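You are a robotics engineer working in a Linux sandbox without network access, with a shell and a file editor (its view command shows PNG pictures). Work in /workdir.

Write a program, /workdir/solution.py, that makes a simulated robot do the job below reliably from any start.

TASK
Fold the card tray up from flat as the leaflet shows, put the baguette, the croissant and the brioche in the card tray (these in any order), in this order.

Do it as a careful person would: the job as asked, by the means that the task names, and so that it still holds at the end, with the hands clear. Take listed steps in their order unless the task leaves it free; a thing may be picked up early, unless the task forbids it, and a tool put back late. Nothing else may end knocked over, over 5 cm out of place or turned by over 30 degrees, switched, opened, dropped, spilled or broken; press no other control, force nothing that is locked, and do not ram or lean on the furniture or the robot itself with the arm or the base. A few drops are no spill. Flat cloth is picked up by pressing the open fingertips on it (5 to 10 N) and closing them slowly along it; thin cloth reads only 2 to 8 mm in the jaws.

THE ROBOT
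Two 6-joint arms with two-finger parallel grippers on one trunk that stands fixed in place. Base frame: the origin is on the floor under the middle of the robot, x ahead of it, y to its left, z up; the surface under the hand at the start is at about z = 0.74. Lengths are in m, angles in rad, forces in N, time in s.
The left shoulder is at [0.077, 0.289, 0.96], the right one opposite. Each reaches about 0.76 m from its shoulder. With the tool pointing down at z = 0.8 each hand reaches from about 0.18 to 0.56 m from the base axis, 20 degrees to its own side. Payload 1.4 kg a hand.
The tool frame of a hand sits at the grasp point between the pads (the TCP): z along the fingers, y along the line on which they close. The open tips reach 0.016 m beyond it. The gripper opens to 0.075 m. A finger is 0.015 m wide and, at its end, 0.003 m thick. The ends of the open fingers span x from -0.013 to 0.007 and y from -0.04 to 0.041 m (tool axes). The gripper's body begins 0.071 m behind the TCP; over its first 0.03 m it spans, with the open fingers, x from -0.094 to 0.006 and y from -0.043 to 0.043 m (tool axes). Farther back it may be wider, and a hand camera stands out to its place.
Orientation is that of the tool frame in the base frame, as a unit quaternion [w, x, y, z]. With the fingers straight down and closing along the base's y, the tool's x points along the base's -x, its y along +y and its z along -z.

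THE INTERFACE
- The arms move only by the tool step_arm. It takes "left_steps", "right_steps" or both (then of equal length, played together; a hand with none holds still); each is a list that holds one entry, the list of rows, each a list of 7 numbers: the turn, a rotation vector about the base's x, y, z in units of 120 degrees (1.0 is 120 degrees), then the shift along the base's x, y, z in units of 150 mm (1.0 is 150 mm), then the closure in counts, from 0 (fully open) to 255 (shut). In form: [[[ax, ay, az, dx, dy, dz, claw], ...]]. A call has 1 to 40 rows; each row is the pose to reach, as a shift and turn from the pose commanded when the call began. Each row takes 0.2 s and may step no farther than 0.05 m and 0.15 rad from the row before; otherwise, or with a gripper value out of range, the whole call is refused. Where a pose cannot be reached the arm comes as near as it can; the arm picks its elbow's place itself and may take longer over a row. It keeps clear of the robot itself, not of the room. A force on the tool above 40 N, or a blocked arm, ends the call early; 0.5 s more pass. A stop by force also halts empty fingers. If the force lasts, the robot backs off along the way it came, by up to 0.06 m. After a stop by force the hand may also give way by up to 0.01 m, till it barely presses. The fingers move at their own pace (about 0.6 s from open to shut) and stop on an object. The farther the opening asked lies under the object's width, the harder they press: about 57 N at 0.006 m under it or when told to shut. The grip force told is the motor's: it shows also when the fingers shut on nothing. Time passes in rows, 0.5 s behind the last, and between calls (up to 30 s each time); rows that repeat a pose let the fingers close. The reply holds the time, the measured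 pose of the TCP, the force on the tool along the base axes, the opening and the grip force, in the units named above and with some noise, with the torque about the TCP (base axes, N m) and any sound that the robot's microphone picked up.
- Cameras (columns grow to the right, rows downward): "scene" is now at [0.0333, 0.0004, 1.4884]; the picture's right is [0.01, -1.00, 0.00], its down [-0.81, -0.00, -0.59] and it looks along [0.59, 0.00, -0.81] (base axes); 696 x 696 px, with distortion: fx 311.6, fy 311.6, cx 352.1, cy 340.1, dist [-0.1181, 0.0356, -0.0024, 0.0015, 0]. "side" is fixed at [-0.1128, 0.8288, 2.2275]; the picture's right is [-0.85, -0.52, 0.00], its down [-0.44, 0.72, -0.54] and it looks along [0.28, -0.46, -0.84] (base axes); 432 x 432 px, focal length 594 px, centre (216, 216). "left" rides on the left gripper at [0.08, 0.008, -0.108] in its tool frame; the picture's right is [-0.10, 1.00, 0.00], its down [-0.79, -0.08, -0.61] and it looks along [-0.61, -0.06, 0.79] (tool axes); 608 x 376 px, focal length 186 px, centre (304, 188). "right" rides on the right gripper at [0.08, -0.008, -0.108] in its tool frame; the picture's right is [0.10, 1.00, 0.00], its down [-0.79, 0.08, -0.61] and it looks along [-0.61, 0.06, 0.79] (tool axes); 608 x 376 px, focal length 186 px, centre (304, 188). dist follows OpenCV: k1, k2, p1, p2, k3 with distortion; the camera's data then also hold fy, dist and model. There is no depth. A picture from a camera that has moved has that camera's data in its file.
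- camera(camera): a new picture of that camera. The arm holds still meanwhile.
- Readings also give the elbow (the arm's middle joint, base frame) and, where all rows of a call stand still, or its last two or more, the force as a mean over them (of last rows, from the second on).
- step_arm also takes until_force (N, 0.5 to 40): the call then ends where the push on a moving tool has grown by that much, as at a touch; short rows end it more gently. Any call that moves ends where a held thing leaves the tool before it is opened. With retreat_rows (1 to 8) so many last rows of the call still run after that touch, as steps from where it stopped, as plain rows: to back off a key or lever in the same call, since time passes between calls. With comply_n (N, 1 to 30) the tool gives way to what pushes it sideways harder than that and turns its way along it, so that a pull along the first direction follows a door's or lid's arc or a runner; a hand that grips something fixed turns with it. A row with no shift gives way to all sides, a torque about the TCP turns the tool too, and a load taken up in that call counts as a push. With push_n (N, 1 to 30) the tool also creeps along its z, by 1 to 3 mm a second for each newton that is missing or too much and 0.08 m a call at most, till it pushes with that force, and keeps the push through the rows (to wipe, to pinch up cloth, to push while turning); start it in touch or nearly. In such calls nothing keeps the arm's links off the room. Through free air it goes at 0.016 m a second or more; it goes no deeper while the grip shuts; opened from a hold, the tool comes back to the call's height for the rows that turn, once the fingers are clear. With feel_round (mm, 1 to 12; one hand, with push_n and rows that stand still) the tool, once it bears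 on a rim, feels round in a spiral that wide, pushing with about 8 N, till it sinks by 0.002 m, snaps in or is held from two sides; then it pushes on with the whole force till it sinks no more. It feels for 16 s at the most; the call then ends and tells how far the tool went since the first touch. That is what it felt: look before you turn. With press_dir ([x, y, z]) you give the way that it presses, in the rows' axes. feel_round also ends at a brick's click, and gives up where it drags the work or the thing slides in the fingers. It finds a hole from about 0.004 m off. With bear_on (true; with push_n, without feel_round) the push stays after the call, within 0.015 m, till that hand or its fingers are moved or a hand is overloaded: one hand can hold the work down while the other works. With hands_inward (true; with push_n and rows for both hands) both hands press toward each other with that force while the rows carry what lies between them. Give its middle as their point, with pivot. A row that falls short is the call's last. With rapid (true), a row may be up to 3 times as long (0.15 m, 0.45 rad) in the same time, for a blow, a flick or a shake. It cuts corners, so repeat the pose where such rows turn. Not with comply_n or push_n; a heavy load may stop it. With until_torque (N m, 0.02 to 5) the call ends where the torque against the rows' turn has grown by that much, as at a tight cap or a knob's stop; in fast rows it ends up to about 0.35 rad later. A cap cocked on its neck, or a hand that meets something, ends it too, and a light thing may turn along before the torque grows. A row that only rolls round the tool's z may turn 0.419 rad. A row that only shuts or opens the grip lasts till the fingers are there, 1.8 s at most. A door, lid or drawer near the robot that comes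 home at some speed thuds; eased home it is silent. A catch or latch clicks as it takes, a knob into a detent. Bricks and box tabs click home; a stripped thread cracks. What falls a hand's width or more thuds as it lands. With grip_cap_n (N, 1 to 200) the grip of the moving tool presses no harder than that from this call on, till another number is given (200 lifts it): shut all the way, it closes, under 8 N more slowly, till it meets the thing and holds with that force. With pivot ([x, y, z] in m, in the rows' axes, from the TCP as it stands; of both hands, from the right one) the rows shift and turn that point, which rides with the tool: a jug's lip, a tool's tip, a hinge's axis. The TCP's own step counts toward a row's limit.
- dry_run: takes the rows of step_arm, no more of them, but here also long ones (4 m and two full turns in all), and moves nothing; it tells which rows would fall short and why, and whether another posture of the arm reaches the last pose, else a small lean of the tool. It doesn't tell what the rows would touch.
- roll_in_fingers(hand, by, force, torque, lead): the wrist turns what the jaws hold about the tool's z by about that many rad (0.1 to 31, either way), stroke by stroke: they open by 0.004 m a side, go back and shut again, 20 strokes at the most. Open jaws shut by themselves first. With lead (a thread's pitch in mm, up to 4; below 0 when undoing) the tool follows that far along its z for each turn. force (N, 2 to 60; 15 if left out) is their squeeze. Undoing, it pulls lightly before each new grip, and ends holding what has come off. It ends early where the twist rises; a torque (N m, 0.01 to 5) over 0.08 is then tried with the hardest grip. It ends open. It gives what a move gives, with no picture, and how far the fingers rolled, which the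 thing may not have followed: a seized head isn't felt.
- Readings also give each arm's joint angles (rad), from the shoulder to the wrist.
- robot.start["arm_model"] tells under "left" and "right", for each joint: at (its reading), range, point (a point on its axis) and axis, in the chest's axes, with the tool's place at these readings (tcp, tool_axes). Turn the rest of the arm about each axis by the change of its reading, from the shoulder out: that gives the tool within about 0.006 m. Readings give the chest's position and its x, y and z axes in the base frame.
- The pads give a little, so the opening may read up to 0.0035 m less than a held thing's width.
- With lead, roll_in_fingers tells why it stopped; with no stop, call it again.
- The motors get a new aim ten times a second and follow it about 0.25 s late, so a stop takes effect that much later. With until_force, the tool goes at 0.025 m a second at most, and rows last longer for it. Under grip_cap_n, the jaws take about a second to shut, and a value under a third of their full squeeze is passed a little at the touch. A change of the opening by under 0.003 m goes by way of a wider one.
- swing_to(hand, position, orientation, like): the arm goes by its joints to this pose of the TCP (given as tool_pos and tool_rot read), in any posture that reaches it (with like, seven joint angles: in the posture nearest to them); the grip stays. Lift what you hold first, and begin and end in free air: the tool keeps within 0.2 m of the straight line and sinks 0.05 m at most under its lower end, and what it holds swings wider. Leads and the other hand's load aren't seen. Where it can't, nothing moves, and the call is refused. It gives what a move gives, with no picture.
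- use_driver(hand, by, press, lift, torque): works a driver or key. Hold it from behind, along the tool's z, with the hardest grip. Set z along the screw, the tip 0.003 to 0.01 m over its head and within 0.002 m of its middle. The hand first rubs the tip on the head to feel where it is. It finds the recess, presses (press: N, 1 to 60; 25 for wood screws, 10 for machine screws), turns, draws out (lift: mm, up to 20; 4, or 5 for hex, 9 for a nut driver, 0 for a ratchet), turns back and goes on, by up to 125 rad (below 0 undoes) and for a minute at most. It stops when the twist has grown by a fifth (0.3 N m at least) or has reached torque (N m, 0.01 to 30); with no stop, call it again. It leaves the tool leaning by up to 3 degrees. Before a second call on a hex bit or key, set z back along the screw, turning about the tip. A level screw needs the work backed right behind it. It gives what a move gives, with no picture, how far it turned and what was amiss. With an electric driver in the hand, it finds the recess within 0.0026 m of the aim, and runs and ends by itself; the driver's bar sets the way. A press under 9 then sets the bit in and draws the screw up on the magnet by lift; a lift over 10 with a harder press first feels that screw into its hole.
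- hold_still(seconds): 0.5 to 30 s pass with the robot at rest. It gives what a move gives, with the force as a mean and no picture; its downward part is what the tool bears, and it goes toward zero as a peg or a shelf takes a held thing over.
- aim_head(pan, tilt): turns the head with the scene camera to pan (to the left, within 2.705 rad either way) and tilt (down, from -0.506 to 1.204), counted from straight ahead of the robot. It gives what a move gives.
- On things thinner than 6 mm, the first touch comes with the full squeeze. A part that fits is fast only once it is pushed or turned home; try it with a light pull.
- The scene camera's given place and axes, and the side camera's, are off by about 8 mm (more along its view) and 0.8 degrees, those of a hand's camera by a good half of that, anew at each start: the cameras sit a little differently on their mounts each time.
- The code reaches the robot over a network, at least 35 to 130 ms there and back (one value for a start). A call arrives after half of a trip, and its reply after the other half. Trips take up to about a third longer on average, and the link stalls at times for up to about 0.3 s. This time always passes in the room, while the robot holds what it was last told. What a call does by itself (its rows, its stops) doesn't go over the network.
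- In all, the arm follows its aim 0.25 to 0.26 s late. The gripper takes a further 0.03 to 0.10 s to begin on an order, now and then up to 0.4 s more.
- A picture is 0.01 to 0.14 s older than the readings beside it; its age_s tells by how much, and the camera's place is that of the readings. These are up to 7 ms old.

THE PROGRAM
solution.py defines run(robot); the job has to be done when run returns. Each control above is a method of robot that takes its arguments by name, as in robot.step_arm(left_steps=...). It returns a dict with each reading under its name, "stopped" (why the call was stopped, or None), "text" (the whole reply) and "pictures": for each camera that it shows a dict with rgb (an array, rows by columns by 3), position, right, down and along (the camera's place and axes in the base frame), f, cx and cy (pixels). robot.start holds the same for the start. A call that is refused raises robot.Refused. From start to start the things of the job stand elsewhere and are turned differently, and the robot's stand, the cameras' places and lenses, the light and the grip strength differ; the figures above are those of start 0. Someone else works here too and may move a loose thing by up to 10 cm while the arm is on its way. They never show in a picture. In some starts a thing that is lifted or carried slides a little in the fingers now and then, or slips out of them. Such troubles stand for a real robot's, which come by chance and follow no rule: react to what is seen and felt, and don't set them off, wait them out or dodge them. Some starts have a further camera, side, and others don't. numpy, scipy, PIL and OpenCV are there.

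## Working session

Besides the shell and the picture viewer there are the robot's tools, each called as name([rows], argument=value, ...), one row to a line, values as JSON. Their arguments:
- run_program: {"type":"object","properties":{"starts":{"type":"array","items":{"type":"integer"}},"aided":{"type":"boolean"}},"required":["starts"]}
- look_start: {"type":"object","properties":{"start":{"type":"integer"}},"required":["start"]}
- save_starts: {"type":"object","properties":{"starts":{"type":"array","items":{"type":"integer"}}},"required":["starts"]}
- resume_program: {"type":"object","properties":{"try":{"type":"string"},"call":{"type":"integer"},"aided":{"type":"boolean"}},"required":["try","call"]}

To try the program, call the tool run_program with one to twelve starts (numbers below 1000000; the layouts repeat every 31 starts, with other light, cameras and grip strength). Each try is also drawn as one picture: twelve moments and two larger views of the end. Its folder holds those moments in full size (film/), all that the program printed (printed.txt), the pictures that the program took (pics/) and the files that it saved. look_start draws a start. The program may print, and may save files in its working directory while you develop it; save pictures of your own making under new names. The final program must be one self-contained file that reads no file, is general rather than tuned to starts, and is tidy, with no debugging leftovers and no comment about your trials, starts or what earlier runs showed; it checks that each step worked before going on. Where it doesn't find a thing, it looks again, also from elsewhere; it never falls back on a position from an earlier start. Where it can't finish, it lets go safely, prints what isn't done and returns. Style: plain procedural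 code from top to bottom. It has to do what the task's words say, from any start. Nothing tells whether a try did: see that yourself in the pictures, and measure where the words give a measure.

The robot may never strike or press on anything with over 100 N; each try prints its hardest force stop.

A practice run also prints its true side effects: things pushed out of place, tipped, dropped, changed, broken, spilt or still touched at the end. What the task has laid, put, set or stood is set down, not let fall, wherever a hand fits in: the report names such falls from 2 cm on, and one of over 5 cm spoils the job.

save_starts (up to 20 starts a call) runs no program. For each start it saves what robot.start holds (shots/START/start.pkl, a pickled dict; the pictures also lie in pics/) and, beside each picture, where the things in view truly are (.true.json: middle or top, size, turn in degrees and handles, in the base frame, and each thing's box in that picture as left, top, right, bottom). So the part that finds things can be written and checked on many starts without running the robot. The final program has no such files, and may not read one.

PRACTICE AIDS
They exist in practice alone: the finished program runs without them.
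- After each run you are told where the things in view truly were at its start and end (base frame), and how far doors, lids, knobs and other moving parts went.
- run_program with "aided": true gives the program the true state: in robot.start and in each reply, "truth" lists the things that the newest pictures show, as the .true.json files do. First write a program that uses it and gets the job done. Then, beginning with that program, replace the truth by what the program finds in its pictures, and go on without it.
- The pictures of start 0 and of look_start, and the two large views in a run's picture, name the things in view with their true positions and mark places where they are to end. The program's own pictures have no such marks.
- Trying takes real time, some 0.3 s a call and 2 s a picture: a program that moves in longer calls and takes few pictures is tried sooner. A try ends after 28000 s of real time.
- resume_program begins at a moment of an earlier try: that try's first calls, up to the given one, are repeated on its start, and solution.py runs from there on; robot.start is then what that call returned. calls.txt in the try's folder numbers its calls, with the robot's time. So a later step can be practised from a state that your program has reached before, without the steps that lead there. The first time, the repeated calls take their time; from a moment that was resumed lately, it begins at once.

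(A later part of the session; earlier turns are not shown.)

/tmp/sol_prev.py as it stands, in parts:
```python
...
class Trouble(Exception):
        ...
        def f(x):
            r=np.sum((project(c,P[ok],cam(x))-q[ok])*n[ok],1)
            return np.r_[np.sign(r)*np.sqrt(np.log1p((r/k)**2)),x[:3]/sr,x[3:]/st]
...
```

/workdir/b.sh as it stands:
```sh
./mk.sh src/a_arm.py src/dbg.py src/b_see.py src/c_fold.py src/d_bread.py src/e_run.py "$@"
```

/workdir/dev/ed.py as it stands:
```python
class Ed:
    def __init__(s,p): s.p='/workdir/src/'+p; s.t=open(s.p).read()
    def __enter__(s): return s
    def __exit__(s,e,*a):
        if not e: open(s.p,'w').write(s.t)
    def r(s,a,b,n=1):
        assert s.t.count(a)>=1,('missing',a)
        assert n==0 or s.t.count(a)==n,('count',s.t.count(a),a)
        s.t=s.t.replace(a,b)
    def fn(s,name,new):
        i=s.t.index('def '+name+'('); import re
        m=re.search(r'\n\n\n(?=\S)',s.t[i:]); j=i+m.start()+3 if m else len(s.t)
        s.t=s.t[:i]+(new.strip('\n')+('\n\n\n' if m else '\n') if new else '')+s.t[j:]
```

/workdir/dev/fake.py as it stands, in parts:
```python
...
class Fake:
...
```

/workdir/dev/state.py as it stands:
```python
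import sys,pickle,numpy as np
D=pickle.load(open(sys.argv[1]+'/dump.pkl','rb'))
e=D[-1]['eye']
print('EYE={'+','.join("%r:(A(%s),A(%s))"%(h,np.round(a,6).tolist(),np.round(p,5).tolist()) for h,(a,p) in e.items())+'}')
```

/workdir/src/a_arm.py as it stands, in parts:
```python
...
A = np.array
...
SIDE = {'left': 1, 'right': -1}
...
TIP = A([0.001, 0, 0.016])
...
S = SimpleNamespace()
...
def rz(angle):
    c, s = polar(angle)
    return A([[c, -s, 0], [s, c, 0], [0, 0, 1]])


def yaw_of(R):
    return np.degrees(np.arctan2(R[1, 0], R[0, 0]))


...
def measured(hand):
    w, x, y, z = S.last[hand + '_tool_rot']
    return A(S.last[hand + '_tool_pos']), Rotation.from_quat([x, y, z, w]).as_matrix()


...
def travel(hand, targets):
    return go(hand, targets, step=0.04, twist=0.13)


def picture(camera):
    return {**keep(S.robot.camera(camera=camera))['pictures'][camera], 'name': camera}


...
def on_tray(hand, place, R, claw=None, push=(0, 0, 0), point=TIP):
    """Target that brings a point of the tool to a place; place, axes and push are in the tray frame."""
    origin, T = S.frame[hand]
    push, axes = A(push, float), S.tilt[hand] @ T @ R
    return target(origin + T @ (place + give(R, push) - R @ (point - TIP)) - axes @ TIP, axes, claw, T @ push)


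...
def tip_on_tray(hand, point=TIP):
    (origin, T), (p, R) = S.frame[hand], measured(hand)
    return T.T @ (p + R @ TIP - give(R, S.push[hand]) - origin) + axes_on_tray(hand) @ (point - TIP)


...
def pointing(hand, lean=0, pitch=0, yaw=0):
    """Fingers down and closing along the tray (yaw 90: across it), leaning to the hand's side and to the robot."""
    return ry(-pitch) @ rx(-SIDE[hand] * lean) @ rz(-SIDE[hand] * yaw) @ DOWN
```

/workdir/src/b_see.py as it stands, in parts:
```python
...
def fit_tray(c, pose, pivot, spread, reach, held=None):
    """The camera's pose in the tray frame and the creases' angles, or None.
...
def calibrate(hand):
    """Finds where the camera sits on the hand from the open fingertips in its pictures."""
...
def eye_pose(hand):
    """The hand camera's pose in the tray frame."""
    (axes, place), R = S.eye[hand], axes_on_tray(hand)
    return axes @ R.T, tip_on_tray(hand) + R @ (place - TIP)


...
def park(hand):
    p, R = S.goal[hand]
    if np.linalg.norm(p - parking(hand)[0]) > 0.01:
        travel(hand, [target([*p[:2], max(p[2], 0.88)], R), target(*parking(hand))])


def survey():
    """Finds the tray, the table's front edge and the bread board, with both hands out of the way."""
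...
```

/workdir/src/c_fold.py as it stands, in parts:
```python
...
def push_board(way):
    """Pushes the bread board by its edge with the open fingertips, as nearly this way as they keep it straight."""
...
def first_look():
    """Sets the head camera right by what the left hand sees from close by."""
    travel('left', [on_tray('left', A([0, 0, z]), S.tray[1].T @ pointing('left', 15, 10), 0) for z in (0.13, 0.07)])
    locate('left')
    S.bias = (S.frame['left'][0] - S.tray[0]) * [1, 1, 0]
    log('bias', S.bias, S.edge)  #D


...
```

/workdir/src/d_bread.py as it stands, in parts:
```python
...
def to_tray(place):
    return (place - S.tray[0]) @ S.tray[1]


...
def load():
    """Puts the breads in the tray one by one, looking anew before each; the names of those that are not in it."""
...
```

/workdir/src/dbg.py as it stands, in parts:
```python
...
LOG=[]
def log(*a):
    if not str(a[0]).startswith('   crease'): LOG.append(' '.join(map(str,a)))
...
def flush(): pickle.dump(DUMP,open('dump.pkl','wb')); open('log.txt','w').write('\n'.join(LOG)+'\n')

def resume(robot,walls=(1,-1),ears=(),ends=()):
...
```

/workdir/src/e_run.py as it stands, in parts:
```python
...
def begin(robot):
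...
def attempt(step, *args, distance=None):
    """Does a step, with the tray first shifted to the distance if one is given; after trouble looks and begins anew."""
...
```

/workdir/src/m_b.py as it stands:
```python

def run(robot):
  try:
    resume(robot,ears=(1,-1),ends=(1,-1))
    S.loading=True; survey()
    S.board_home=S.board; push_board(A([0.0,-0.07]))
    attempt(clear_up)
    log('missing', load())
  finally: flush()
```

```bash
cd /workdir; cat > /tmp/e.py <<'E'
import sys; sys.path.insert(0,'dev')
from ed import Ed
with Ed('src/dbg.py') as e:
    e.r("def resume(robot,walls=(1,-1),ears=(),ends=()):\n    begin(robot)\n","def resume(robot,walls=(1,-1),ears=(),ends=(),eye={}):\n    begin(robot); S.eye.update(eye); S.loading=len(ends)==2\n")
    e.r("    survey(); first_look()\n","    survey()\n    if eye:\n        travel('left', [on_tray('left', A([0, 0, z]), S.tray[1].T @ pointing('left', 15, 10), 0) for z in (0.13, 0.07)])\n        c=picture('left'); view=fit_tray(c, eye_pose('left'), tip_on_tray('left'), [0.04] * 3 + [0.01] * 3, 40)[0]\n        (p, R), (axes, place), T = measured('left'), S.eye['left'], S.frame['left'][1]; true = view[0].T @ axes\n        S.tilt['left'] = R @ (T @ true).T; S.bias=(p + R @ TIP - T @ (view[1] + true @ (TIP - place))-S.tray[0])*[1,1,0]; log('bias',S.bias)\n    else: first_look()\n    survey()\n")
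with Ed('src/b_see.py') as e:
    e.r("np.linalg.norm(shift) < 0.012","np.linalg.norm(shift) < 0.016")
    e.r("    c, spread = (picture(hand), [0.005] * 6) if hand in S.eye else (calibrate(hand), [0.04] * 3 + [0.01] * 3)\n",
        "    c = picture(hand) if hand in S.eye else calibrate(hand)\n    spread = [0.005] * 6 if hand in S.white else [0.04] * 3 + [0.01] * 3\n")
E
python3 /tmp/e.py; (python3 dev/state.py runs/078_start20; cat <<'E'
def run(robot):
  try:
    resume(robot,ears=(1,-1),ends=(1,-1),eye=EYE)
    S.board_home=S.board; push_board(A([0.0,-0.07]))
    attempt(clear_up)
    log('missing', load())
  finally: flush()
E
) > src/m_b.py; ./b.sh src/m_b.py; python3 -c "import solution"; grep -n "S.white" src/*.py | cut -c1-150
```

```text
src/b_see.py:233:    view, S.white[hand] = fit[0], c['white']
src/d_bread.py:54:    value = cv2.morphologyEx(crust(top, S.white[hand]), cv2.MORPH_CLOSE, disk(2))
src/d_bread.py:215:    if hand not in S.white:
src/e_run.py:8:    S.aim, S.goal, S.push, S.wound, S.claw, S.eye, S.white = {}, {}, {}, {}, {}, {}, {}Traceback (most recent call last):
  File "/tmp/e.py", line 3, in <module>
    with Ed('src/dbg.py') as e:
         ~~^^^^^^^^^^^^^^
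  File "/workdir/dev/ed.py", line 2, in __init__
    def __init__(s,p): s.p='/workdir/src/'+p; s.t=open(s.p).read()
                                                  ~~~~^^^^^
FileNotFoundError: [Errno 2] No such file or directory: '/workdir/src/src/dbg.py'
```

```bash
cd /workdir; sed -i "s#Ed('src/#Ed('#" /tmp/e.py; python3 /tmp/e.py && ./b.sh src/m_b.py && python3 -c "import solution" && grep -c "eye=" solution.py
```

```text
3
```

resume_program(try="078_start20", call=373, aided=true)

```text
start 20: the program ran to its end; ended at 845 s after 200 calls; force stops 0; side effects: none; picture: runs/084_start20/film.png
truly, at the start (base frame, m): card tray middle [0.389, 0.123, 0.741], turned -83.0 degrees; baguette middle [0.581, -0.311, 0.77], turned 173.0 degrees; card tray inside top [0.393, 0.123, 0.742], turned -83.0 degrees; croissant middle [0.407, -0.291, 0.771], turned 173.0 degrees; brioche middle [0.499, -0.271, 0.78], turned 173.0 degrees; card tray front wall middle [0.279, 0.109, 0.741], turned to 0.0 degrees (shut 90.0, open 0.0); card tray right front ear middle [0.3, -0.038, 0.741], turned to 0.0 degrees (shut 90.0, open 0.0); wooden bread board middle [0.494, -0.301, 0.746], turned 173.0 degrees; card tray right outer wall middle [0.406, -0.009, 0.741], turned to 0.0 degrees (shut 90.0, open 0.0); card tray right wall top middle [0.409, -0.033, 0.741], turned to 0.0 degrees (shut 90.0, open 0.0); card tray right inner wall middle [0.412, -0.057, 0.741], turned to 0.0 degrees (shut 90.0, open 0.0); card tray left front ear middle [0.262, 0.256, 0.741], turned to 0.0 degrees (shut 90.0, open 0.0); card tray left outer wall middle [0.372, 0.255, 0.741], turned to 0.0 degrees (shut 90.0, open 0.0); card tray left wall top middle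 [0.369, 0.279, 0.741], turned to 0.0 degrees (shut 90.0, open 0.0); card tray back wall middle [0.499, 0.137, 0.741], turned to 0.0 degrees (shut 90.0, open 0.0); card tray right back ear middle [0.516, -0.01, 0.741], turned to 0.0 degrees (shut 90.0, open 0.0)
truly, at the end (base frame, m): card tray middle [0.364, 0.023, 0.741], turned -89.0 degrees; baguette middle [0.404, 0.026, 0.76], turned 179.0 degrees; card tray inside top [0.368, 0.023, 0.742], turned -89.0 degrees; croissant middle [0.322, 0.059, 0.761], turned 13.0 degrees; brioche middle [0.323, -0.052, 0.77], turned -101.0 degrees; wooden bread board middle [0.496, -0.29, 0.746], turned 169.0 degrees; card tray left wall top middle [0.362, 0.132, 0.785], turned to 88.4 degrees (shut 90.0, open 0.0); card tray left outer wall middle [0.362, 0.134, 0.763], turned to 89.3 degrees (shut 90.0, open 0.0); card tray left inner wall middle [0.363, 0.129, 0.764], turned to 90.7 degrees (shut 90.0, open 0.0)
truly, parts that move: card tray front wall turns from 90 (shut) to 0 (open) degrees: 0 at the start, 0 to 86.1 on the way, 86 at the end; card tray right front ear turns from 90 (shut) to 0 (open) degrees: 0 at the start, 0 to 89.6 on the way, 89.6 at the end; card tray right outer wall turns from 90 (shut) to 0 (open) degrees: 0 at the start, 0 to 89.3 on the way, 89.3 at the end; card tray right wall top turns from 90 (shut) to 0 (open) degrees: 0 at the start, 0 to 90.2 on the way, 90.2 at the end; card tray right inner wall turns from 90 (shut) to 0 (open) degrees: 0 at the start, 0 to 89.3 on the way, 88.9 at the end; card tray left front ear turns from 90 (shut) to 0 (open) degrees: 0 at the start, 0 to 89.6 on the way, 89.6 at the end; card tray left outer wall turns from 90 (shut) to 0 (open) degrees: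 0 at the start, 0 to 89.3 on the way, 89.3 at the end; card tray left wall top turns from 90 (shut) to 0 (open) degrees: 0 at the start, 0 to 88.4 on the way, 88.4 at the end
```

```bash
cd /workdir; cat runs/084_start20/log.txt | cut -c1-190
```

```text
   fit 468 525 0.0 [-0.2 -0.  -0.9] [ 22.4   6.8 -20.7] [ 1.  9.  1.  5. -2.  5.]
survey [0.38  0.116 0.741] -1.1 edge 0.196 board (array([ 0.48, -0.28]), -3) [0.494, -0.301, 0.746]
    #5  tray [0.394, 0.112, 0.741] -92.0 tilt 0 F=86 LFe=90 Lo=89 Lt=88 Li=91
   fit 256 279 0.0 [-0.5 -1.2 -2.5] [-14.    3.6  -3.3] [12. -4. -5. -0.  3.  6.]
bias [ 0.014  -0.0039  0.    ]
   fit 458 529 0.0 [-0.2 -0.  -1. ] [ 20.3   7.9 -19.6] [ 1.  8.  1.  5. -2.  5.]
survey [0.3945 0.1124 0.741 ] -1.0 edge 0.211 board (array([ 0.4925, -0.29  ]), -6) [0.494, -0.301, 0.746]
    #9  tray [0.394, 0.112, 0.741] -92.0 tilt 0 F=86 B=86 RFe=90 RBe=90 LFe=90 Ro=89 Rt=90 Ri=89 Lo=89 Lt=88 Li=91
    #9 resumed tray [0.394, 0.112, 0.741] -92.0 tilt 0 F=86 B=86 RFe=90 RBe=90 LFe=90 Ro=89 Rt=90 Ri=89 Lo=89 Lt=88 Li=91
push right 5 [ 0.   -0.07] [array([ 0.1028, -0.265 , -0.001 ]), array([ 0.1046, -0.365 , -0.001 ])]
  touch [  99.2 -264.7   -0.6] [ 102.8164 -264.9861   -1.    ] 0.0749 [1.4, 1.9, 8.6]
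  pushed [ 109.6 -372.2    0.9] [ 0.2179 -2.2671  0.0949]
   fit 462 526 0.0 [-0.2 -0.  -0.9] [ 20.5   7.9 -19.8] [ 1.  8.  1.  5. -2.  5.]
survey [0.3944 0.1124 0.741 ] -1.1 edge 0.211 board (array([ 0.49, -0.35]), -11) [0.489, -0.374, 0.746]
    #17  tray [0.394, 0.112, 0.741] -92.0 tilt 0 F=86 B=86 RFe=90 RBe=90 LFe=90 Ro=89 Rt=90 Ri=89 Lo=89 Lt=88 Li=91
   fit 462 530 0.0 [-0.2 -0.  -1. ] [ 20.3   7.9 -19.8] [ 1.  9.  1.  5. -2.  5.]
survey [0.3946 0.1123 0.741 ] -1.0 edge 0.211 board (array([ 0.49, -0.35]), -11) [0.489, -0.374, 0.746]
    #18  tray [0.394, 0.112, 0.741] -92.0 tilt 0 F=86 B=86 RFe=90 RBe=90 LFe=90 Ro=89 Rt=90 Ri=89 Lo=89 Lt=88 Li=91
STEP clear_up ()
shift [0.37 0.02] [-0.0246 -0.0923] 0.9790043020353947
plan 2.82 [-0.05  -0.06   0.001] [ 15. -25.   4.]
   fit 264 292 0.008 [ 0.4  0.7 -3.7] [8.3 5.6 2.4] [ 1. -1. -1.  2.  3.  2.]
  locate right [0.3862 0.1069 0.7386] [-0.4 -0.7  3.7]
   fit 355 441 0.001 [0.5 0.2 0.2] [-0.1 -0.3 -3.2] [  9.  -1.   1. -11.   2.  -0.]
  locate left [0.3947 0.1127 0.7442] [0.  1.  2.3]
  nudge right 0.084
  nudge right 0.084
  nudge right 0.084
  nudge right 0.084
  NOTE right hand out of reach, approached as far as the arm can: row 13 (row 13: the arm would meet the robot's body; short by 0.008 m and 0.0 rad)
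TROUBLE clear_up a pose is out of reach
   fit 428 479 0.0 [0.2 0.  0.2] [ 13.7   4.6 -14.7] [5. 4. 0. 3. 1. 2.]
survey [0.3888 0.0677 0.741 ] 0.8 edge 0.211 board (array([ 0.4925, -0.355 ]), -11) [0.489, -0.374, 0.746]
    #30  tray [0.382, 0.065, 0.741] -89.0 tilt 0 F=86 B=86 RFe=90 RBe=90 LFe=90 Ro=89 Rt=90 Ri=89 Lo=89 Lt=88 Li=91
STEP clear_up ()
shift [0.37 0.02] [-0.0188 -0.0477] -0.7645651967073669
plan 1.2 [ 0.    -0.06   0.001] [ 15. -10.   1.]
   fit 350 450 0.002 [ 0.5 -0.5 -1. ] [ 6.2  6.3 -3.5] [  9.  -1. -12.   1.   2.   2.]
  locate right [0.3827 0.0614 0.7445] [-0.9 -0.2  4.7]
   fit 284 336 0.0 [-0.6  0.  -0.5] [12.   1.1 -5.1] [ 7.  3.  3. -9.  3. -4.]
  locate left [0.3768 0.0665 0.7461] [0.6 1.  2.8]
   fit 380 470 0.0 [-0.   0.   0.7] [ 15.4   1.7 -13.4] [3. 5. 1. 2. 1. 1.]
survey [0.3721 0.0279 0.741 ] 1.3 edge 0.211 board (array([ 0.4925, -0.355 ]), -11) [0.489, -0.374, 0.746]
    #42  tray [0.366, 0.024, 0.741] -89.0 tilt 0 F=86 B=86 RFe=90 RBe=90 LFe=90 Ro=89 Rt=90 Ri=89 Lo=89 Lt=88 Li=91
shift [0.37 0.02] [-0.0021 -0.0079] -1.2643178324029476
push right 5 [0.    0.065] [array([ 0.1089, -0.5224, -0.001 ]), array([ 0.111 , -0.4275, -0.001 ])]
  touch [ 102.8 -523.5   -1.4] [ 108.886  -522.4389   -1.    ] 0.0749 [-2.3, 1.0, 8.6]
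  pushed [ 112.1 -426.7   -0.3] [ 0.8393  2.6303 -0.805 ]
   fit 376 469 0.0 [-0.   0.   0.8] [ 15.8   1.7 -13.5] [2. 5. 1. 2. 1. 1.]
survey [0.3717 0.028  0.741 ] 1.2 edge 0.211 board (array([ 0.495, -0.275]), -11) [0.492, -0.289, 0.746]
    #50  tray [0.366, 0.024, 0.741] -89.0 tilt 0 F=86 B=86 RFe=90 RBe=90 LFe=90 Ro=89 Rt=90 Ri=89 Lo=89 Lt=88 Li=91
   fit 379 471 0.0 [-0.   0.   0.8] [ 15.2   1.7 -13.6] [3. 5. 1. 2. 1. 1.]
survey [0.3723 0.0279 0.741 ] 1.2 edge 0.211 board (array([ 0.495, -0.275]), -11) [0.492, -0.289, 0.746]
    #51  tray [0.366, 0.024, 0.741] -89.0 tilt 0 F=86 B=86 RFe=90 RBe=90 LFe=90 Ro=89 Rt=90 Ri=89 Lo=89 Lt=88 Li=91
  bread baguette 0.53 [ 0.5725 -0.2875] 79 [0.579, -0.304, 0.77] 169.0
  bread croissant 0.53 [ 0.41   -0.2675] -91 [0.407, -0.271, 0.771] 169.0
  bread brioche 0.68 [ 0.505  -0.2475] -5 [0.5, -0.259, 0.78] 169.0
  option baguette right 0.16 (0, -6) 0.02
  option croissant right 0.0 (0, 0) 0.1
  option brioche right 0.0 (0, 0) 0.0
  see baguette 0.74 [  7.8815 -17.6982] 0 [ 0.58  -0.305] [0.579, -0.304, 0.77] 169.0
  see baguette 0.8 [2.5 0. ] 0 [ 0.5825 -0.305 ] [0.579, -0.304, 0.77] 169.0
  touch [ 200.  -337.    15.3] [ 204.2493 -337.671    16.9198] 0.0749 [2.9, 1.9, 8.4]
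  see baguette 0.79 [0. 0.] 0 [ 0.5825 -0.305 ] [0.579, -0.304, 0.77] 169.0
  gripped [ 204.2 -336.6   18.9] 0.0432 6.3
  gripped [ 204.2 -336.7   18.9] 0.0432 5.9
   fit 98 109 0.0 [-0.1 -0.1 -0.3] [ 1.7 -2.5 -4.3] [-1.  1.  0.  0. -5.  0.]
  locate right [0.3705 0.0304 0.7453] [-0.8 -0.1  5. ]
  see baguette 0.62 [0.7433 1.4009] 2 [0.4175 0.03  ] [0.409, 0.028, 0.837] -179.0
  touch [42.5 -4.6  6.8] [43.6705 -1.4088  5.2996] 0.0432 [-3.1, -1.6, 7.0]
  let go 0.059 0.0
   fit 368 450 0.287 [-0.   0.   0.7] [ 15.9   1.7 -13.6] [3. 5. 1. 1. 1. 1.]
survey [0.3717 0.028  0.741 ] 1.3 edge 0.211 board (array([ 0.4925, -0.275 ]), -11) [0.492, -0.289, 0.746]
    #75  tray [0.366, 0.024, 0.741] -89.0 tilt 0 F=86 B=86 RFe=90 RBe=90 LFe=90 Ro=89 Rt=90 Ri=89 Lo=89 Lt=88 Li=91
  bread baguette 0.51 [0.405 0.025] -89 [0.405, 0.026, 0.76] 180.0
  bread croissant 0.52 [ 0.41  -0.265] -93 [0.407, -0.271, 0.771] 169.0
  bread brioche 0.69 [ 0.505  -0.2475] -6 [0.5, -0.259, 0.78] 169.0
  option croissant right 0.0 (0, 0) 0.1
  option brioche right 0.0 (0, 0) 0.0
  see croissant 0.58 [-7.2348 -2.6821] -8 [ 0.4025 -0.2675] [0.407, -0.271, 0.771] 169.0
  touch [  17.2 -298.2    8.7] [  24.1757 -296.0758   13.    ] 0.0749 [-1.4, 0.4, 7.4]
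  see croissant 0.6 [ 2.5 12.5] 2 [ 0.405 -0.255] [0.407, -0.271, 0.771] 169.0
  gripped [  19.3 -285.4    9.3] 0.0443 4.1
  gripped [  19.3 -285.4    9.3] 0.0443 3.1
   fit 130 152 0.119 [-0.2 -0.1 -0.1] [ 4.8  3.6 -6.7] [ 1.  6. -0.  0.  0.  0.]
  locate right [0.3669 0.0242 0.7477] [-0.7 -0.   5.1]
  see croissant 0.4 [-4.0527  4.8257] -14 [0.3325 0.07  ] [0.326, 0.07, 0.843] -2.0
  touch [-35.9  31.5  -1.8] [-31.3894  32.8071   3.5876] 0.0418 [1.1, -0.6, 5.4]
  let go 0.0576 0.1
   fit 461 528 0.493 [-0.1  0.   0.9] [ 10.3   2.  -11.9] [  6. -14.   0.   1.   4.   3.]
survey [0.3747 0.0278 0.741 ] 1.1 edge 0.214 board (array([ 0.4975, -0.275 ]), -11) [0.496, -0.29, 0.746]
    #97  tray [0.365, 0.024, 0.741] -89.0 tilt 0 F=86 B=86 RFe=90 RBe=90 LFe=90 LBe=90 Ro=89 Rt=90 Ri=89 Lo=89 Lt=88 Li=91
  bread baguette 0.51 [0.405 0.025] -91 [0.405, 0.026, 0.76] 180.0
  bread croissant 0.41 [0.3175 0.0625] -85 [0.323, 0.059, 0.761] 13.0
  bread brioche 0.71 [ 0.51 -0.25] -90 [0.503, -0.26, 0.78] 169.0
  option brioche right 0.0 (0, 0) 0.0
  see brioche 0.72 [ -4.1404 -14.2097] 0 [ 0.5025 -0.2625] [0.503, -0.26, 0.78] 169.0
  see brioche 0.71 [0.  2.5] 0 [ 0.5025 -0.26  ] [0.503, -0.26, 0.78] 169.0
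  touch [ 122.2 -289.9   11.4] [ 122.2435 -290.1729   13.    ] 0.0745 [-2.8, -1.6, 6.2]
  see brioche 0.7 [0.  2.5] 0 [ 0.5025 -0.2575] [0.503, -0.26, 0.78] 169.0
  gripped [ 126.2 -287.8   17.1] 0.0536 4.2
   fit 141 164 0.066 [-0.1 -0.4 -0.1] [ 6.3  7.2 -9.6] [ 7.  4.  0.  0. -4.  0.]
  locate right [0.3686 0.0204 0.7506] [-0.6  0.4  5.1]
  see brioche 0.65 [-0.0101  1.6513] 0 [ 0.345  -0.0275] [0.333, -0.04, 0.851] -101.0
  touch [-39.8 -69.2  -1.6] [-36.0217 -64.6512   8.    ] 0.0536 [-0.8, 0.8, 2.6]
  let go 0.0695 0.1
   fit 487 556 0.629 [-0.   0.   0.9] [ 11.2  -0.2 -10.8] [  6. -14.   0.   1.   5.   3.]
survey [0.3738 0.0275 0.741 ] 1.1 edge 0.214 board (array([ 0.4975, -0.2775]), -11) [0.496, -0.29, 0.746]
    #120  tray [0.364, 0.023, 0.741] -89.0 tilt 0 F=86 B=86 RFe=90 RBe=90 LFe=90 LBe=90 Ro=89 Rt=90 Ri=89 Lo=89 Lt=88 Li=91
  bread baguette 0.54 [0.405 0.025] -89 [0.404, 0.026, 0.76] 179.0
  bread croissant 0.41 [0.3175 0.0625] -85 [0.322, 0.059, 0.761] 13.0
  bread brioche 0.54 [ 0.335  -0.0475] -72 [0.323, -0.052, 0.77] -101.0
missing []
```

View /workdir/runs/084_start20/film.png

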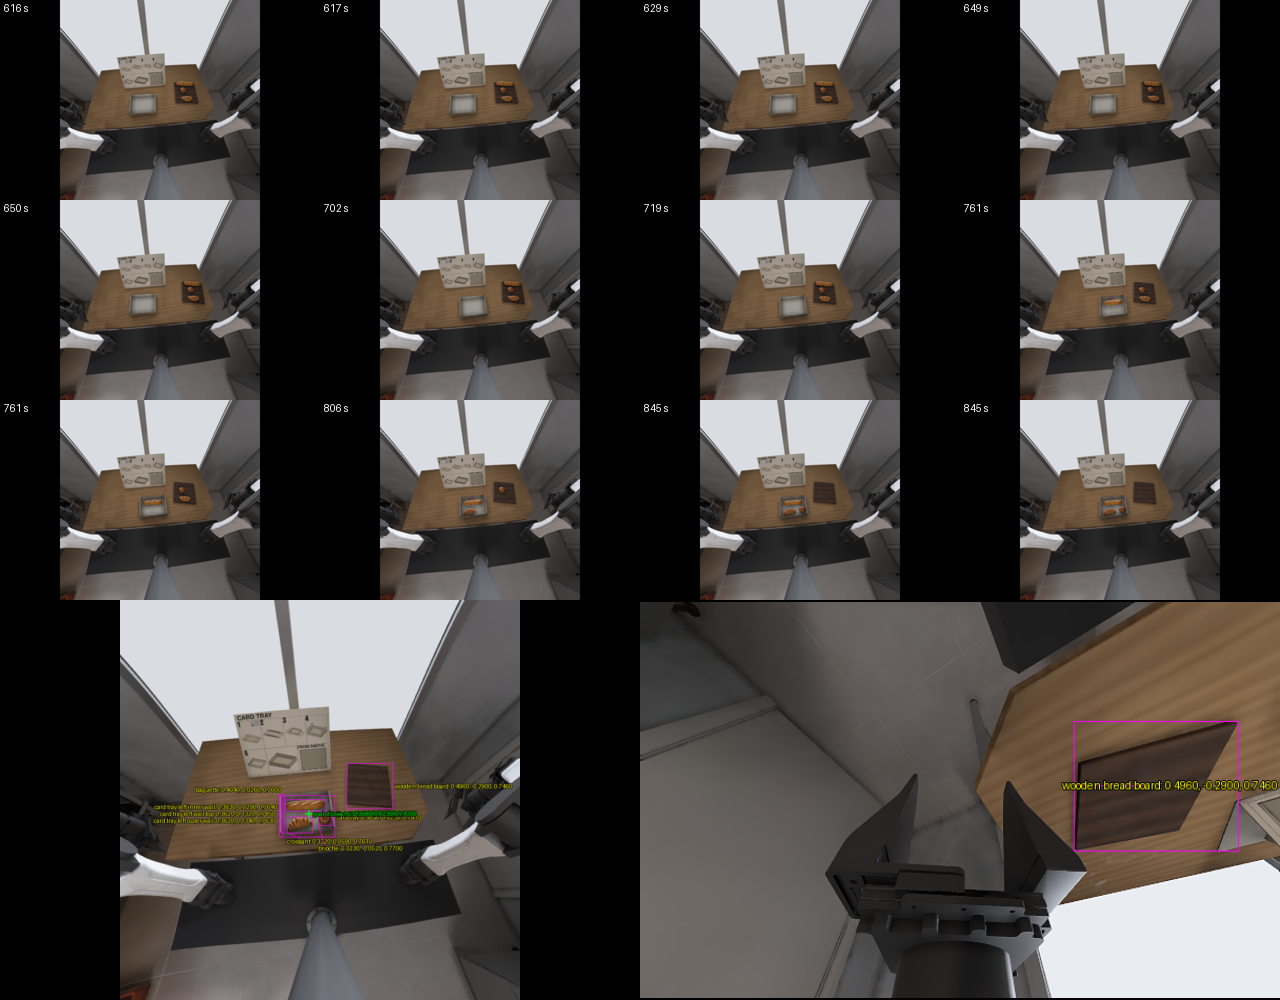

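```bash
cd /workdir; cat dev/fake.py; cat dev/fakeb.py; cat dev/bv4.py; nproc
```

```text
# dry run of the motion code against a perfect arm: catches slips of the pen and planning failures
import sys,pickle; exec(open('/workdir/solution.py').read())
class Fake:
    Refused=Exception
    def __init__(s,k): s.start=pickle.load(open(f'/workdir/shots/{k}/start.pkl','rb')); s.n=0; s.t=0
    def reply(s):
        r=dict(stopped=None,text=''); s.n+=1
        for h in SIDE:
            p,R=S.goal[h]; x,y,z,w=Rotation.from_matrix(R).as_quat(); r.update({h+'_tool_pos':p,h+'_tool_rot':[w,x,y,z],h+'_opening':0.075*(1-S.claw[h]/255),h+"_wrist_force":[0,0,0],h+"_gripper_force":0})
        return r
    def step_arm(s,**k): s.t+=0.5+0.2*len([v for n,v in k.items() if 'steps' in n][0][0]); return s.reply()
    def swing_to(s,**k): return s.reply()
    def dry_run(s,**k): return dict(text="")
    def hold_still(s,**k): return s.reply()
    def aim_head(s,**k): return s.reply()
    def camera(s,camera): return dict(pictures={camera:dict(s.start['pictures'][camera])})
def locate(h,u=()): pass
def roll_flap(*a): return True
def raise_wall(*a): return True
def pinch_end(*a): S.clicks=2; return True
def tip_up_wall(*a): pass
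def calibrate(h): S.eye[h]=0
def flush(): pass
def dump(*a): pass
_s=survey
def survey():
    if not hasattr(S,'frame'): _s()
    else: S.tray=S.frame['left']; S.frame['right']=S.tray
    for h in SIDE: park(h)
if __name__=='__main__':
    def log(*a):
        if a[0] in('plan','shift'): L.append(a)
    for k in list(map(int,sys.argv[1:])) or range(31):
        L=[]; S.__dict__.clear(); f=Fake(k); print(k,end=' '); run(f); print('edge %.2f'%S.edge,np.round(S.tray[0][:2],2),[float(a[1]) for a in L if a[0]=='plan'],f.n,round(f.t))
import sys,pickle; exec(open('/workdir/dev/fake.py').read().split("if __name__")[0])
L=pickle.load(open('/workdir/dev/layouts.pkl','rb'))
k=int(sys.argv[1]); T=L[k]; TRUTH.update(T)
sc=pickle.load(open('/workdir/dev/scenes.pkl','rb'))[20]['pic']
def survey():
    S.tray=A([0.39,0.11,0.741]),np.eye(3); S.frame={h:S.tray for h in SIDE}; S.edge=0.2
    S.board=(A(T['baguette']['centre'][:2])+T['croissant']['centre'][:2])/2,T['baguette']['yaw']
    for h in SIDE: park(h)
    return {**sc,'white':A([150,150,150.])}
def locate(h,held=None): S.white[h]=A([150,150,150.]); S.eye[h]=(np.eye(3),A([0.08,0,-0.108])); return picture(h)
def first_look(): pass
def shift(*a): pass
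def note(r): pass
_f=find_breads; done={}
def find_breads(c): return {**_f(c),**done}
_sb=see_bread
def see_bread(hand,c,name,middle,yaw):
    try: _sb(hand,c,name,middle,yaw)
    except Trouble: pass
    return middle,yaw
_p=put
def put(hand,name,berth,R): _p(hand,name,berth,R); done[name]=(berth,90)
def opening(h): return 0.045 if S.claw.get(h)==255 else S.last[h+'_opening']
cv2.imwrite=lambda *a:0
f=Fake(k); run(f); print('\n'.join(l[:120] for l in LOG)); print(f.n,f.t)
import sys,pickle,json,time,numpy as np,cv2
sys.path.insert(0,'/workdir')
import solution
from solution import *
L=pickle.load(open('dev/layouts.pkl','rb'))
EDGE={**{k:0.2 for k in (11,20,22,25)},**{k:0.3 for k in (4,7,8,15,16,19,28)},**{k:0.36 for k in (5,24,27,29)},23:0.34}
for s,T in L.items():
    S.edge=EDGE.get(s,0.25); S.loading=True; S.tilt={h:np.eye(3) for h in SIDE}
    S.board=(A(T['baguette']['centre'][:2])+T['croissant']['centre'][:2])/2,T['baguette']['yaw']
    x=max(0.37,S.edge+0.1); board=np.float32(S.board[0]+turned(BOARD,S.board[1]))
    for y in np.arange(0.02,0.5,0.005):
        tr=np.float32(A(oblong(-.09,.09,-.112,.112))+[x,y])
        if min(-cv2.pointPolygonTest(one,c.tolist(),True) for one,o in((board,tr),(tr,board)) for c in o)>0.04: break
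    S.tray=A([x,y,0.741]),np.eye(3); S.frame={h:S.tray for h in SIDE}; LOG.clear()
    B={n:(to_tray(A([*T[n]['centre'][:2],0.752+BREADS[n][2]/2])),T[n]['yaw']+90) for n in BREADS}
    out=[]
    for n in B:
        LOG.clear(); g=choose_grip(B,[n]); out.append(' '.join(LOG[0].split()[2:9]) if g else 'NONE')
    print(s,round(x,2),round(y,2),' | '.join(out))
2
```

```bash
cd /workdir; ./b.sh; cat > dev/fake2.py <<'E'
# the whole job against a perfect arm
import sys,pickle; src=open('/workdir/dev/fake.py').read().split("def locate")[0]; exec(src)
L=pickle.load(open('/workdir/dev/layouts.pkl','rb'))
def locate(h,held=None): S.white[h]=A([150,150,150.]); S.eye[h]=(np.eye(3),A([0.08,0,-0.108])); return picture(h)
def roll_flap(*a): return True
def raise_wall(a,*x): S.angle['wall',a]=40; return True
def raise_flap(*a): return True
def pinch_end(*a): S.clicks=2; return True
def flush(): pass
def dump(*a): pass
def note(r): pass
_s=survey
def survey():
    if not hasattr(S,'frame'):
        S.c=_s(); S.breads=find_breads(S.c); S.breads={n:(S.tray[0]+S.tray[1]@m,y+yaw_of(S.tray[1])) for n,(m,y) in S.breads.items()}; S.done={}
    S.frame={h:S.tray for h in SIDE}
    for h in SIDE: park(h)
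    return S.c
_d=drag
def drag(way,turn):
    new=S.tray[0]+way, rz(turn)@S.tray[1]; _d(way,turn); S.tray=new; survey()
_pb=push_board
def push_board(way):
    _pb(way); S.board=(S.board[0]+way,S.board[1])
_fb=find_breads
def find_breads(c):
    if not hasattr(S,'done'): return _fb(c)
    return {**{n:(to_tray(m),y-yaw_of(S.tray[1])) for n,(m,y) in S.breads.items()},**S.done}
def see_bread(hand,c,name,middle,yaw): return middle,yaw
_p=put
def put(hand,name,berth,R): _p(hand,name,berth,R); S.done[name]=(berth,90)
def opening(h): return 0.045 if S.loading and S.claw.get(h)==255 else S.last[h+'_opening']
for k in list(map(int,sys.argv[1:])) or range(31):
    LOG.clear(); S.__dict__.clear(); f=Fake(k); print(k,end=' '); run(f)
    print('   edge %.2f'%S.edge,np.round(S.tray[0][:2],2),[l.split()[1] for l in LOG if l.startswith('plan')],f.n,round(f.t),[l[:60] for l in LOG if l.startswith(('TROUBLE','push'))],flush=True)
E
(python3 dev/fake2.py 1 4 23 5 > /tmp/f1.txt 2>&1 & python3 dev/fake2.py 27 24 29 7 > /tmp/f2.txt 2>&1; wait); cat /tmp/f1.txt /tmp/f2.txt
```

```text
1 Done: the tray is folded and the three breads are in it.
   edge 0.24 [0.37 0.02] ['1.11', '0.83', '1.11', '-0.15', '0.22', '0.3', '0.21', '0.21', '2.29'] 226 464 []
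4 Done: the tray is folded and the three breads are in it.
   edge 0.31 [0.42 0.14] ['1.4', '0.83', '1.11', '-0.15', '0.22', '0.3', '0.21', '0.21', '1.32'] 240 505 ['push right 5 [ 0.   -0.05] [array([-0.0126, -0.2453, -0.001 ', 'push right 17 [0.   0.05] [array([ 0.1218, -0.5051, -0.001 ]']
23 Done: the tray is folded and the three breads are in it.
   edge 0.34 [0.45 0.23] ['1.4', '0.9', '-0.15', '0.22', '0.8', '0.21', '0.21'] 229 480 ['push left 37 [ 0.   -0.14] [array([ 0.0058, -0.1929, -0.001 ', 'push right 5 [0.   0.14] [array([ 0.0262, -0.5712, -0.001 ])']
5 Not done: the croissant is not in the tray
   edge 0.36 [0.47 0.02] ['1.11', '1.63', '-0.15', '0.22', '0.22', '0.21', '0.21', '1.2'] 199 418 []
27 Not done: the tray is not folded; no bread is in it; the bread board is out of reach
   edge 0.36 [0.54 0.37] [] 22 15 ['TROUBLE fold_wall the bread board is out of reach', 'TROUBLE fold_wall the bread board is out of reach', 'TROUBLE fold_wall the bread board is out of reach', 'TROUBLE fold_wall the bread board is out of reach', 'TROUBLE fold_wall the bread board is out of reach']
24 Done: the tray is folded and the three breads are in it.
   edge 0.35 [0.46 0.03] ['1.4', '0.9', '-0.15', '0.22', '0.3', '0.21', '0.21', '1.2'] 216 449 []
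29 Done: the tray is folded and the three breads are in it.
   edge 0.36 [0.47 0.14] ['1.7', '-0.15', '0.22', '0.55', '0.46', '0.21', '1.2'] 215 447 []
7 Done: the tray is folded and the three breads are in it.
   edge 0.31 [0.42 0.06] ['1.86', '0.83', '1.11', '-0.15', '0.22', '0.55', '0.21', '0.21', '1.45'] 225 468 []
```

```bash
cd /workdir; python3 - <<'E'
import pickle,numpy as np
L=pickle.load(open('dev/layouts.pkl','rb'))
for k,T in L.items():
    b=T.get('wooden bread board') or {}
    print(k,T['card tray']['centre'][:2],T['card tray']['yaw'],'board',b.get('centre'),b.get('yaw'),*[(n[:3],T[n]['centre'][:2]) for n in ('baguette','brioche','croissant')])
E
ls shots/27/pics
```

```text
0 [0.397, 0.194] -101.0 board [0.465, -0.233, 0.746] -10.0 ('bag', [0.378, -0.218]) ('bri', [0.458, -0.262]) ('cro', [0.551, -0.247])
1 [0.413, 0.098] -84.0 board None None ('bag', [0.496, -0.276]) ('bri', [0.515, -0.365]) ('cro', [0.587, -0.426])
2 [0.482, 0.202] 85.0 board [0.463, -0.238, 0.746] -121.0 ('bag', [0.509, -0.163]) ('bri', [0.439, -0.221]) ('cro', [0.418, -0.313])
3 [0.419, 0.308] -104.0 board None None ('bag', [0.431, -0.199]) ('bri', [0.516, -0.23]) ('cro', [0.606, -0.2])
4 [0.522, 0.214] -105.0 board None None ('bag', [0.444, -0.098]) ('bri', [0.468, -0.185]) ('cro', [0.543, -0.242])
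5 [0.48, 0.07] -83.0 board None None ('bag', [0.619, -0.279]) ('bri', [0.71, -0.286]) ('cro', [0.788, -0.234])
6 [0.498, 0.243] -65.0 board None None ('bag', [0.4, -0.185]) ('bri', [0.49, -0.195]) ('cro', [0.57, -0.146])
7 [0.507, 0.244] -63.0 board [0.469, -0.224, 0.746] 167.0 ('bag', [0.555, -0.245]) ('bri', [0.478, -0.196]) ('cro', [0.384, -0.204])
8 [0.503, 0.098] -88.0 board None None ('bag', [0.477, -0.307]) ('bri', [0.553, -0.357]) ('cro', [0.647, -0.35])
9 [0.427, 0.175] -96.0 board None None ('bag', [0.533, -0.173]) ('bri', [0.442, -0.177]) ('cro', [0.371, -0.238])
10 [0.423, 0.191] -89.0 board None None ('bag', [0.392, -0.198]) ('bri', [0.444, -0.273]) ('cro', [0.534, -0.3])
11 [0.407, 0.211] -115.0 board [0.377, -0.237, 0.746] 28.0 ('bag', [0.299, -0.279]) ('bri', [0.389, -0.264]) ('cro', [0.454, -0.196])
12 [0.428, 0.195] -105.0 board [0.469, -0.194, 0.746] 21.0 ('bag', [0.387, -0.226]) ('bri', [0.478, -0.223]) ('cro', [0.55, -0.163])
13 [0.461, 0.179] -119.0 board [0.42, -0.228, 0.746] 3.0 ('bag', [0.332, -0.232]) ('bri', [0.42, -0.258]) ('cro', [0.507, -0.224])
14 [0.397, 0.146] 76.0 board [0.433, -0.244, 0.746] -107.0 ('bag', [0.459, -0.16]) ('bri', [0.405, -0.233]) ('cro', [0.408, -0.327])
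15 [0.513, 0.246] 67.0 board [0.556, -0.34, 0.746] 157.0 ('bag', [0.637, -0.374]) ('bri', [0.57, -0.313]) ('cro', [0.476, -0.306])
16 [0.471, 0.235] 104.0 board None None ('bag', [0.552, -0.111]) ('bri', [0.498, -0.185]) ('cro', [0.501, -0.279])
17 [0.447, 0.291] -121.0 board [0.548, -0.268, 0.746] -163.0 ('bag', [0.632, -0.242]) ('bri', [0.541, -0.239]) ('cro', [0.465, -0.293])
18 [0.434, 0.227] -80.0 board None None ('bag', [0.63, -0.192]) ('bri', [0.539, -0.185]) ('cro', [0.461, -0.237])
19 [0.473, 0.135] -120.0 board None None ('bag', [0.541, -0.405]) ('bri', [0.508, -0.32]) ('cro', [0.428, -0.271])
20 [0.389, 0.123] -83.0 board [0.494, -0.301, 0.746] 173.0 ('bag', [0.581, -0.311]) ('bri', [0.499, -0.271]) ('cro', [0.407, -0.291])
21 [0.416, 0.199] 81.0 board [0.491, -0.241, 0.746] 3.0 ('bag', [0.403, -0.246]) ('bri', [0.491, -0.271]) ('cro', [0.578, -0.236])
22 [0.374, 0.143] -122.0 board None None ('bag', [0.558, -0.408]) ('bri', [0.508, -0.332]) ('cro', [0.419, -0.301])
23 [0.502, 0.284] -98.0 board [0.489, -0.06, 0.746] 98.0 ('bag', [0.501, -0.147]) ('bri', [0.519, -0.058]) ('cro', [0.477, 0.026])
24 [0.517, 0.196] 70.0 board [0.55, -0.273, 0.746] -19.0 ('bag', [0.467, -0.244]) ('bri', [0.538, -0.3]) ('cro', [0.632, -0.301])
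25 [0.36, 0.242] -71.0 board [0.441, -0.254, 0.746] 31.0 ('bag', [0.365, -0.299]) ('bri', [0.454, -0.281]) ('cro', [0.515, -0.209])
26 [0.43, 0.119] -103.0 board [0.451, -0.347, 0.746] -89.0 ('bag', [0.449, -0.259]) ('bri', [0.421, -0.345]) ('cro', [0.453, -0.434])
27 [0.529, 0.374] 83.0 board None None ('bag', [0.569, 0.08]) ('bri', [0.509, 0.012]) ('cro', [0.504, -0.082])
28 [0.447, 0.168] -99.0 board None None ('bag', [0.433, -0.254]) ('bri', [0.522, -0.273]) ('cro', [0.606, -0.232])
29 [0.523, 0.311] -64.0 board None None ('bag', [0.627, -0.101]) ('bri', [0.546, -0.143]) ('cro', [0.508, -0.229])
30 [0.422, 0.143] -63.0 board None None ('bag', [0.515, -0.226]) ('bri', [0.434, -0.267]) ('cro', [0.394, -0.352])
000_left.json
000_left.png
000_left.true.json
000_right.json
000_right.png
000_right.true.json
000_scene.json
000_scene.png
000_scene.true.json
000_side.json
000_side.png
000_side.true.json
```

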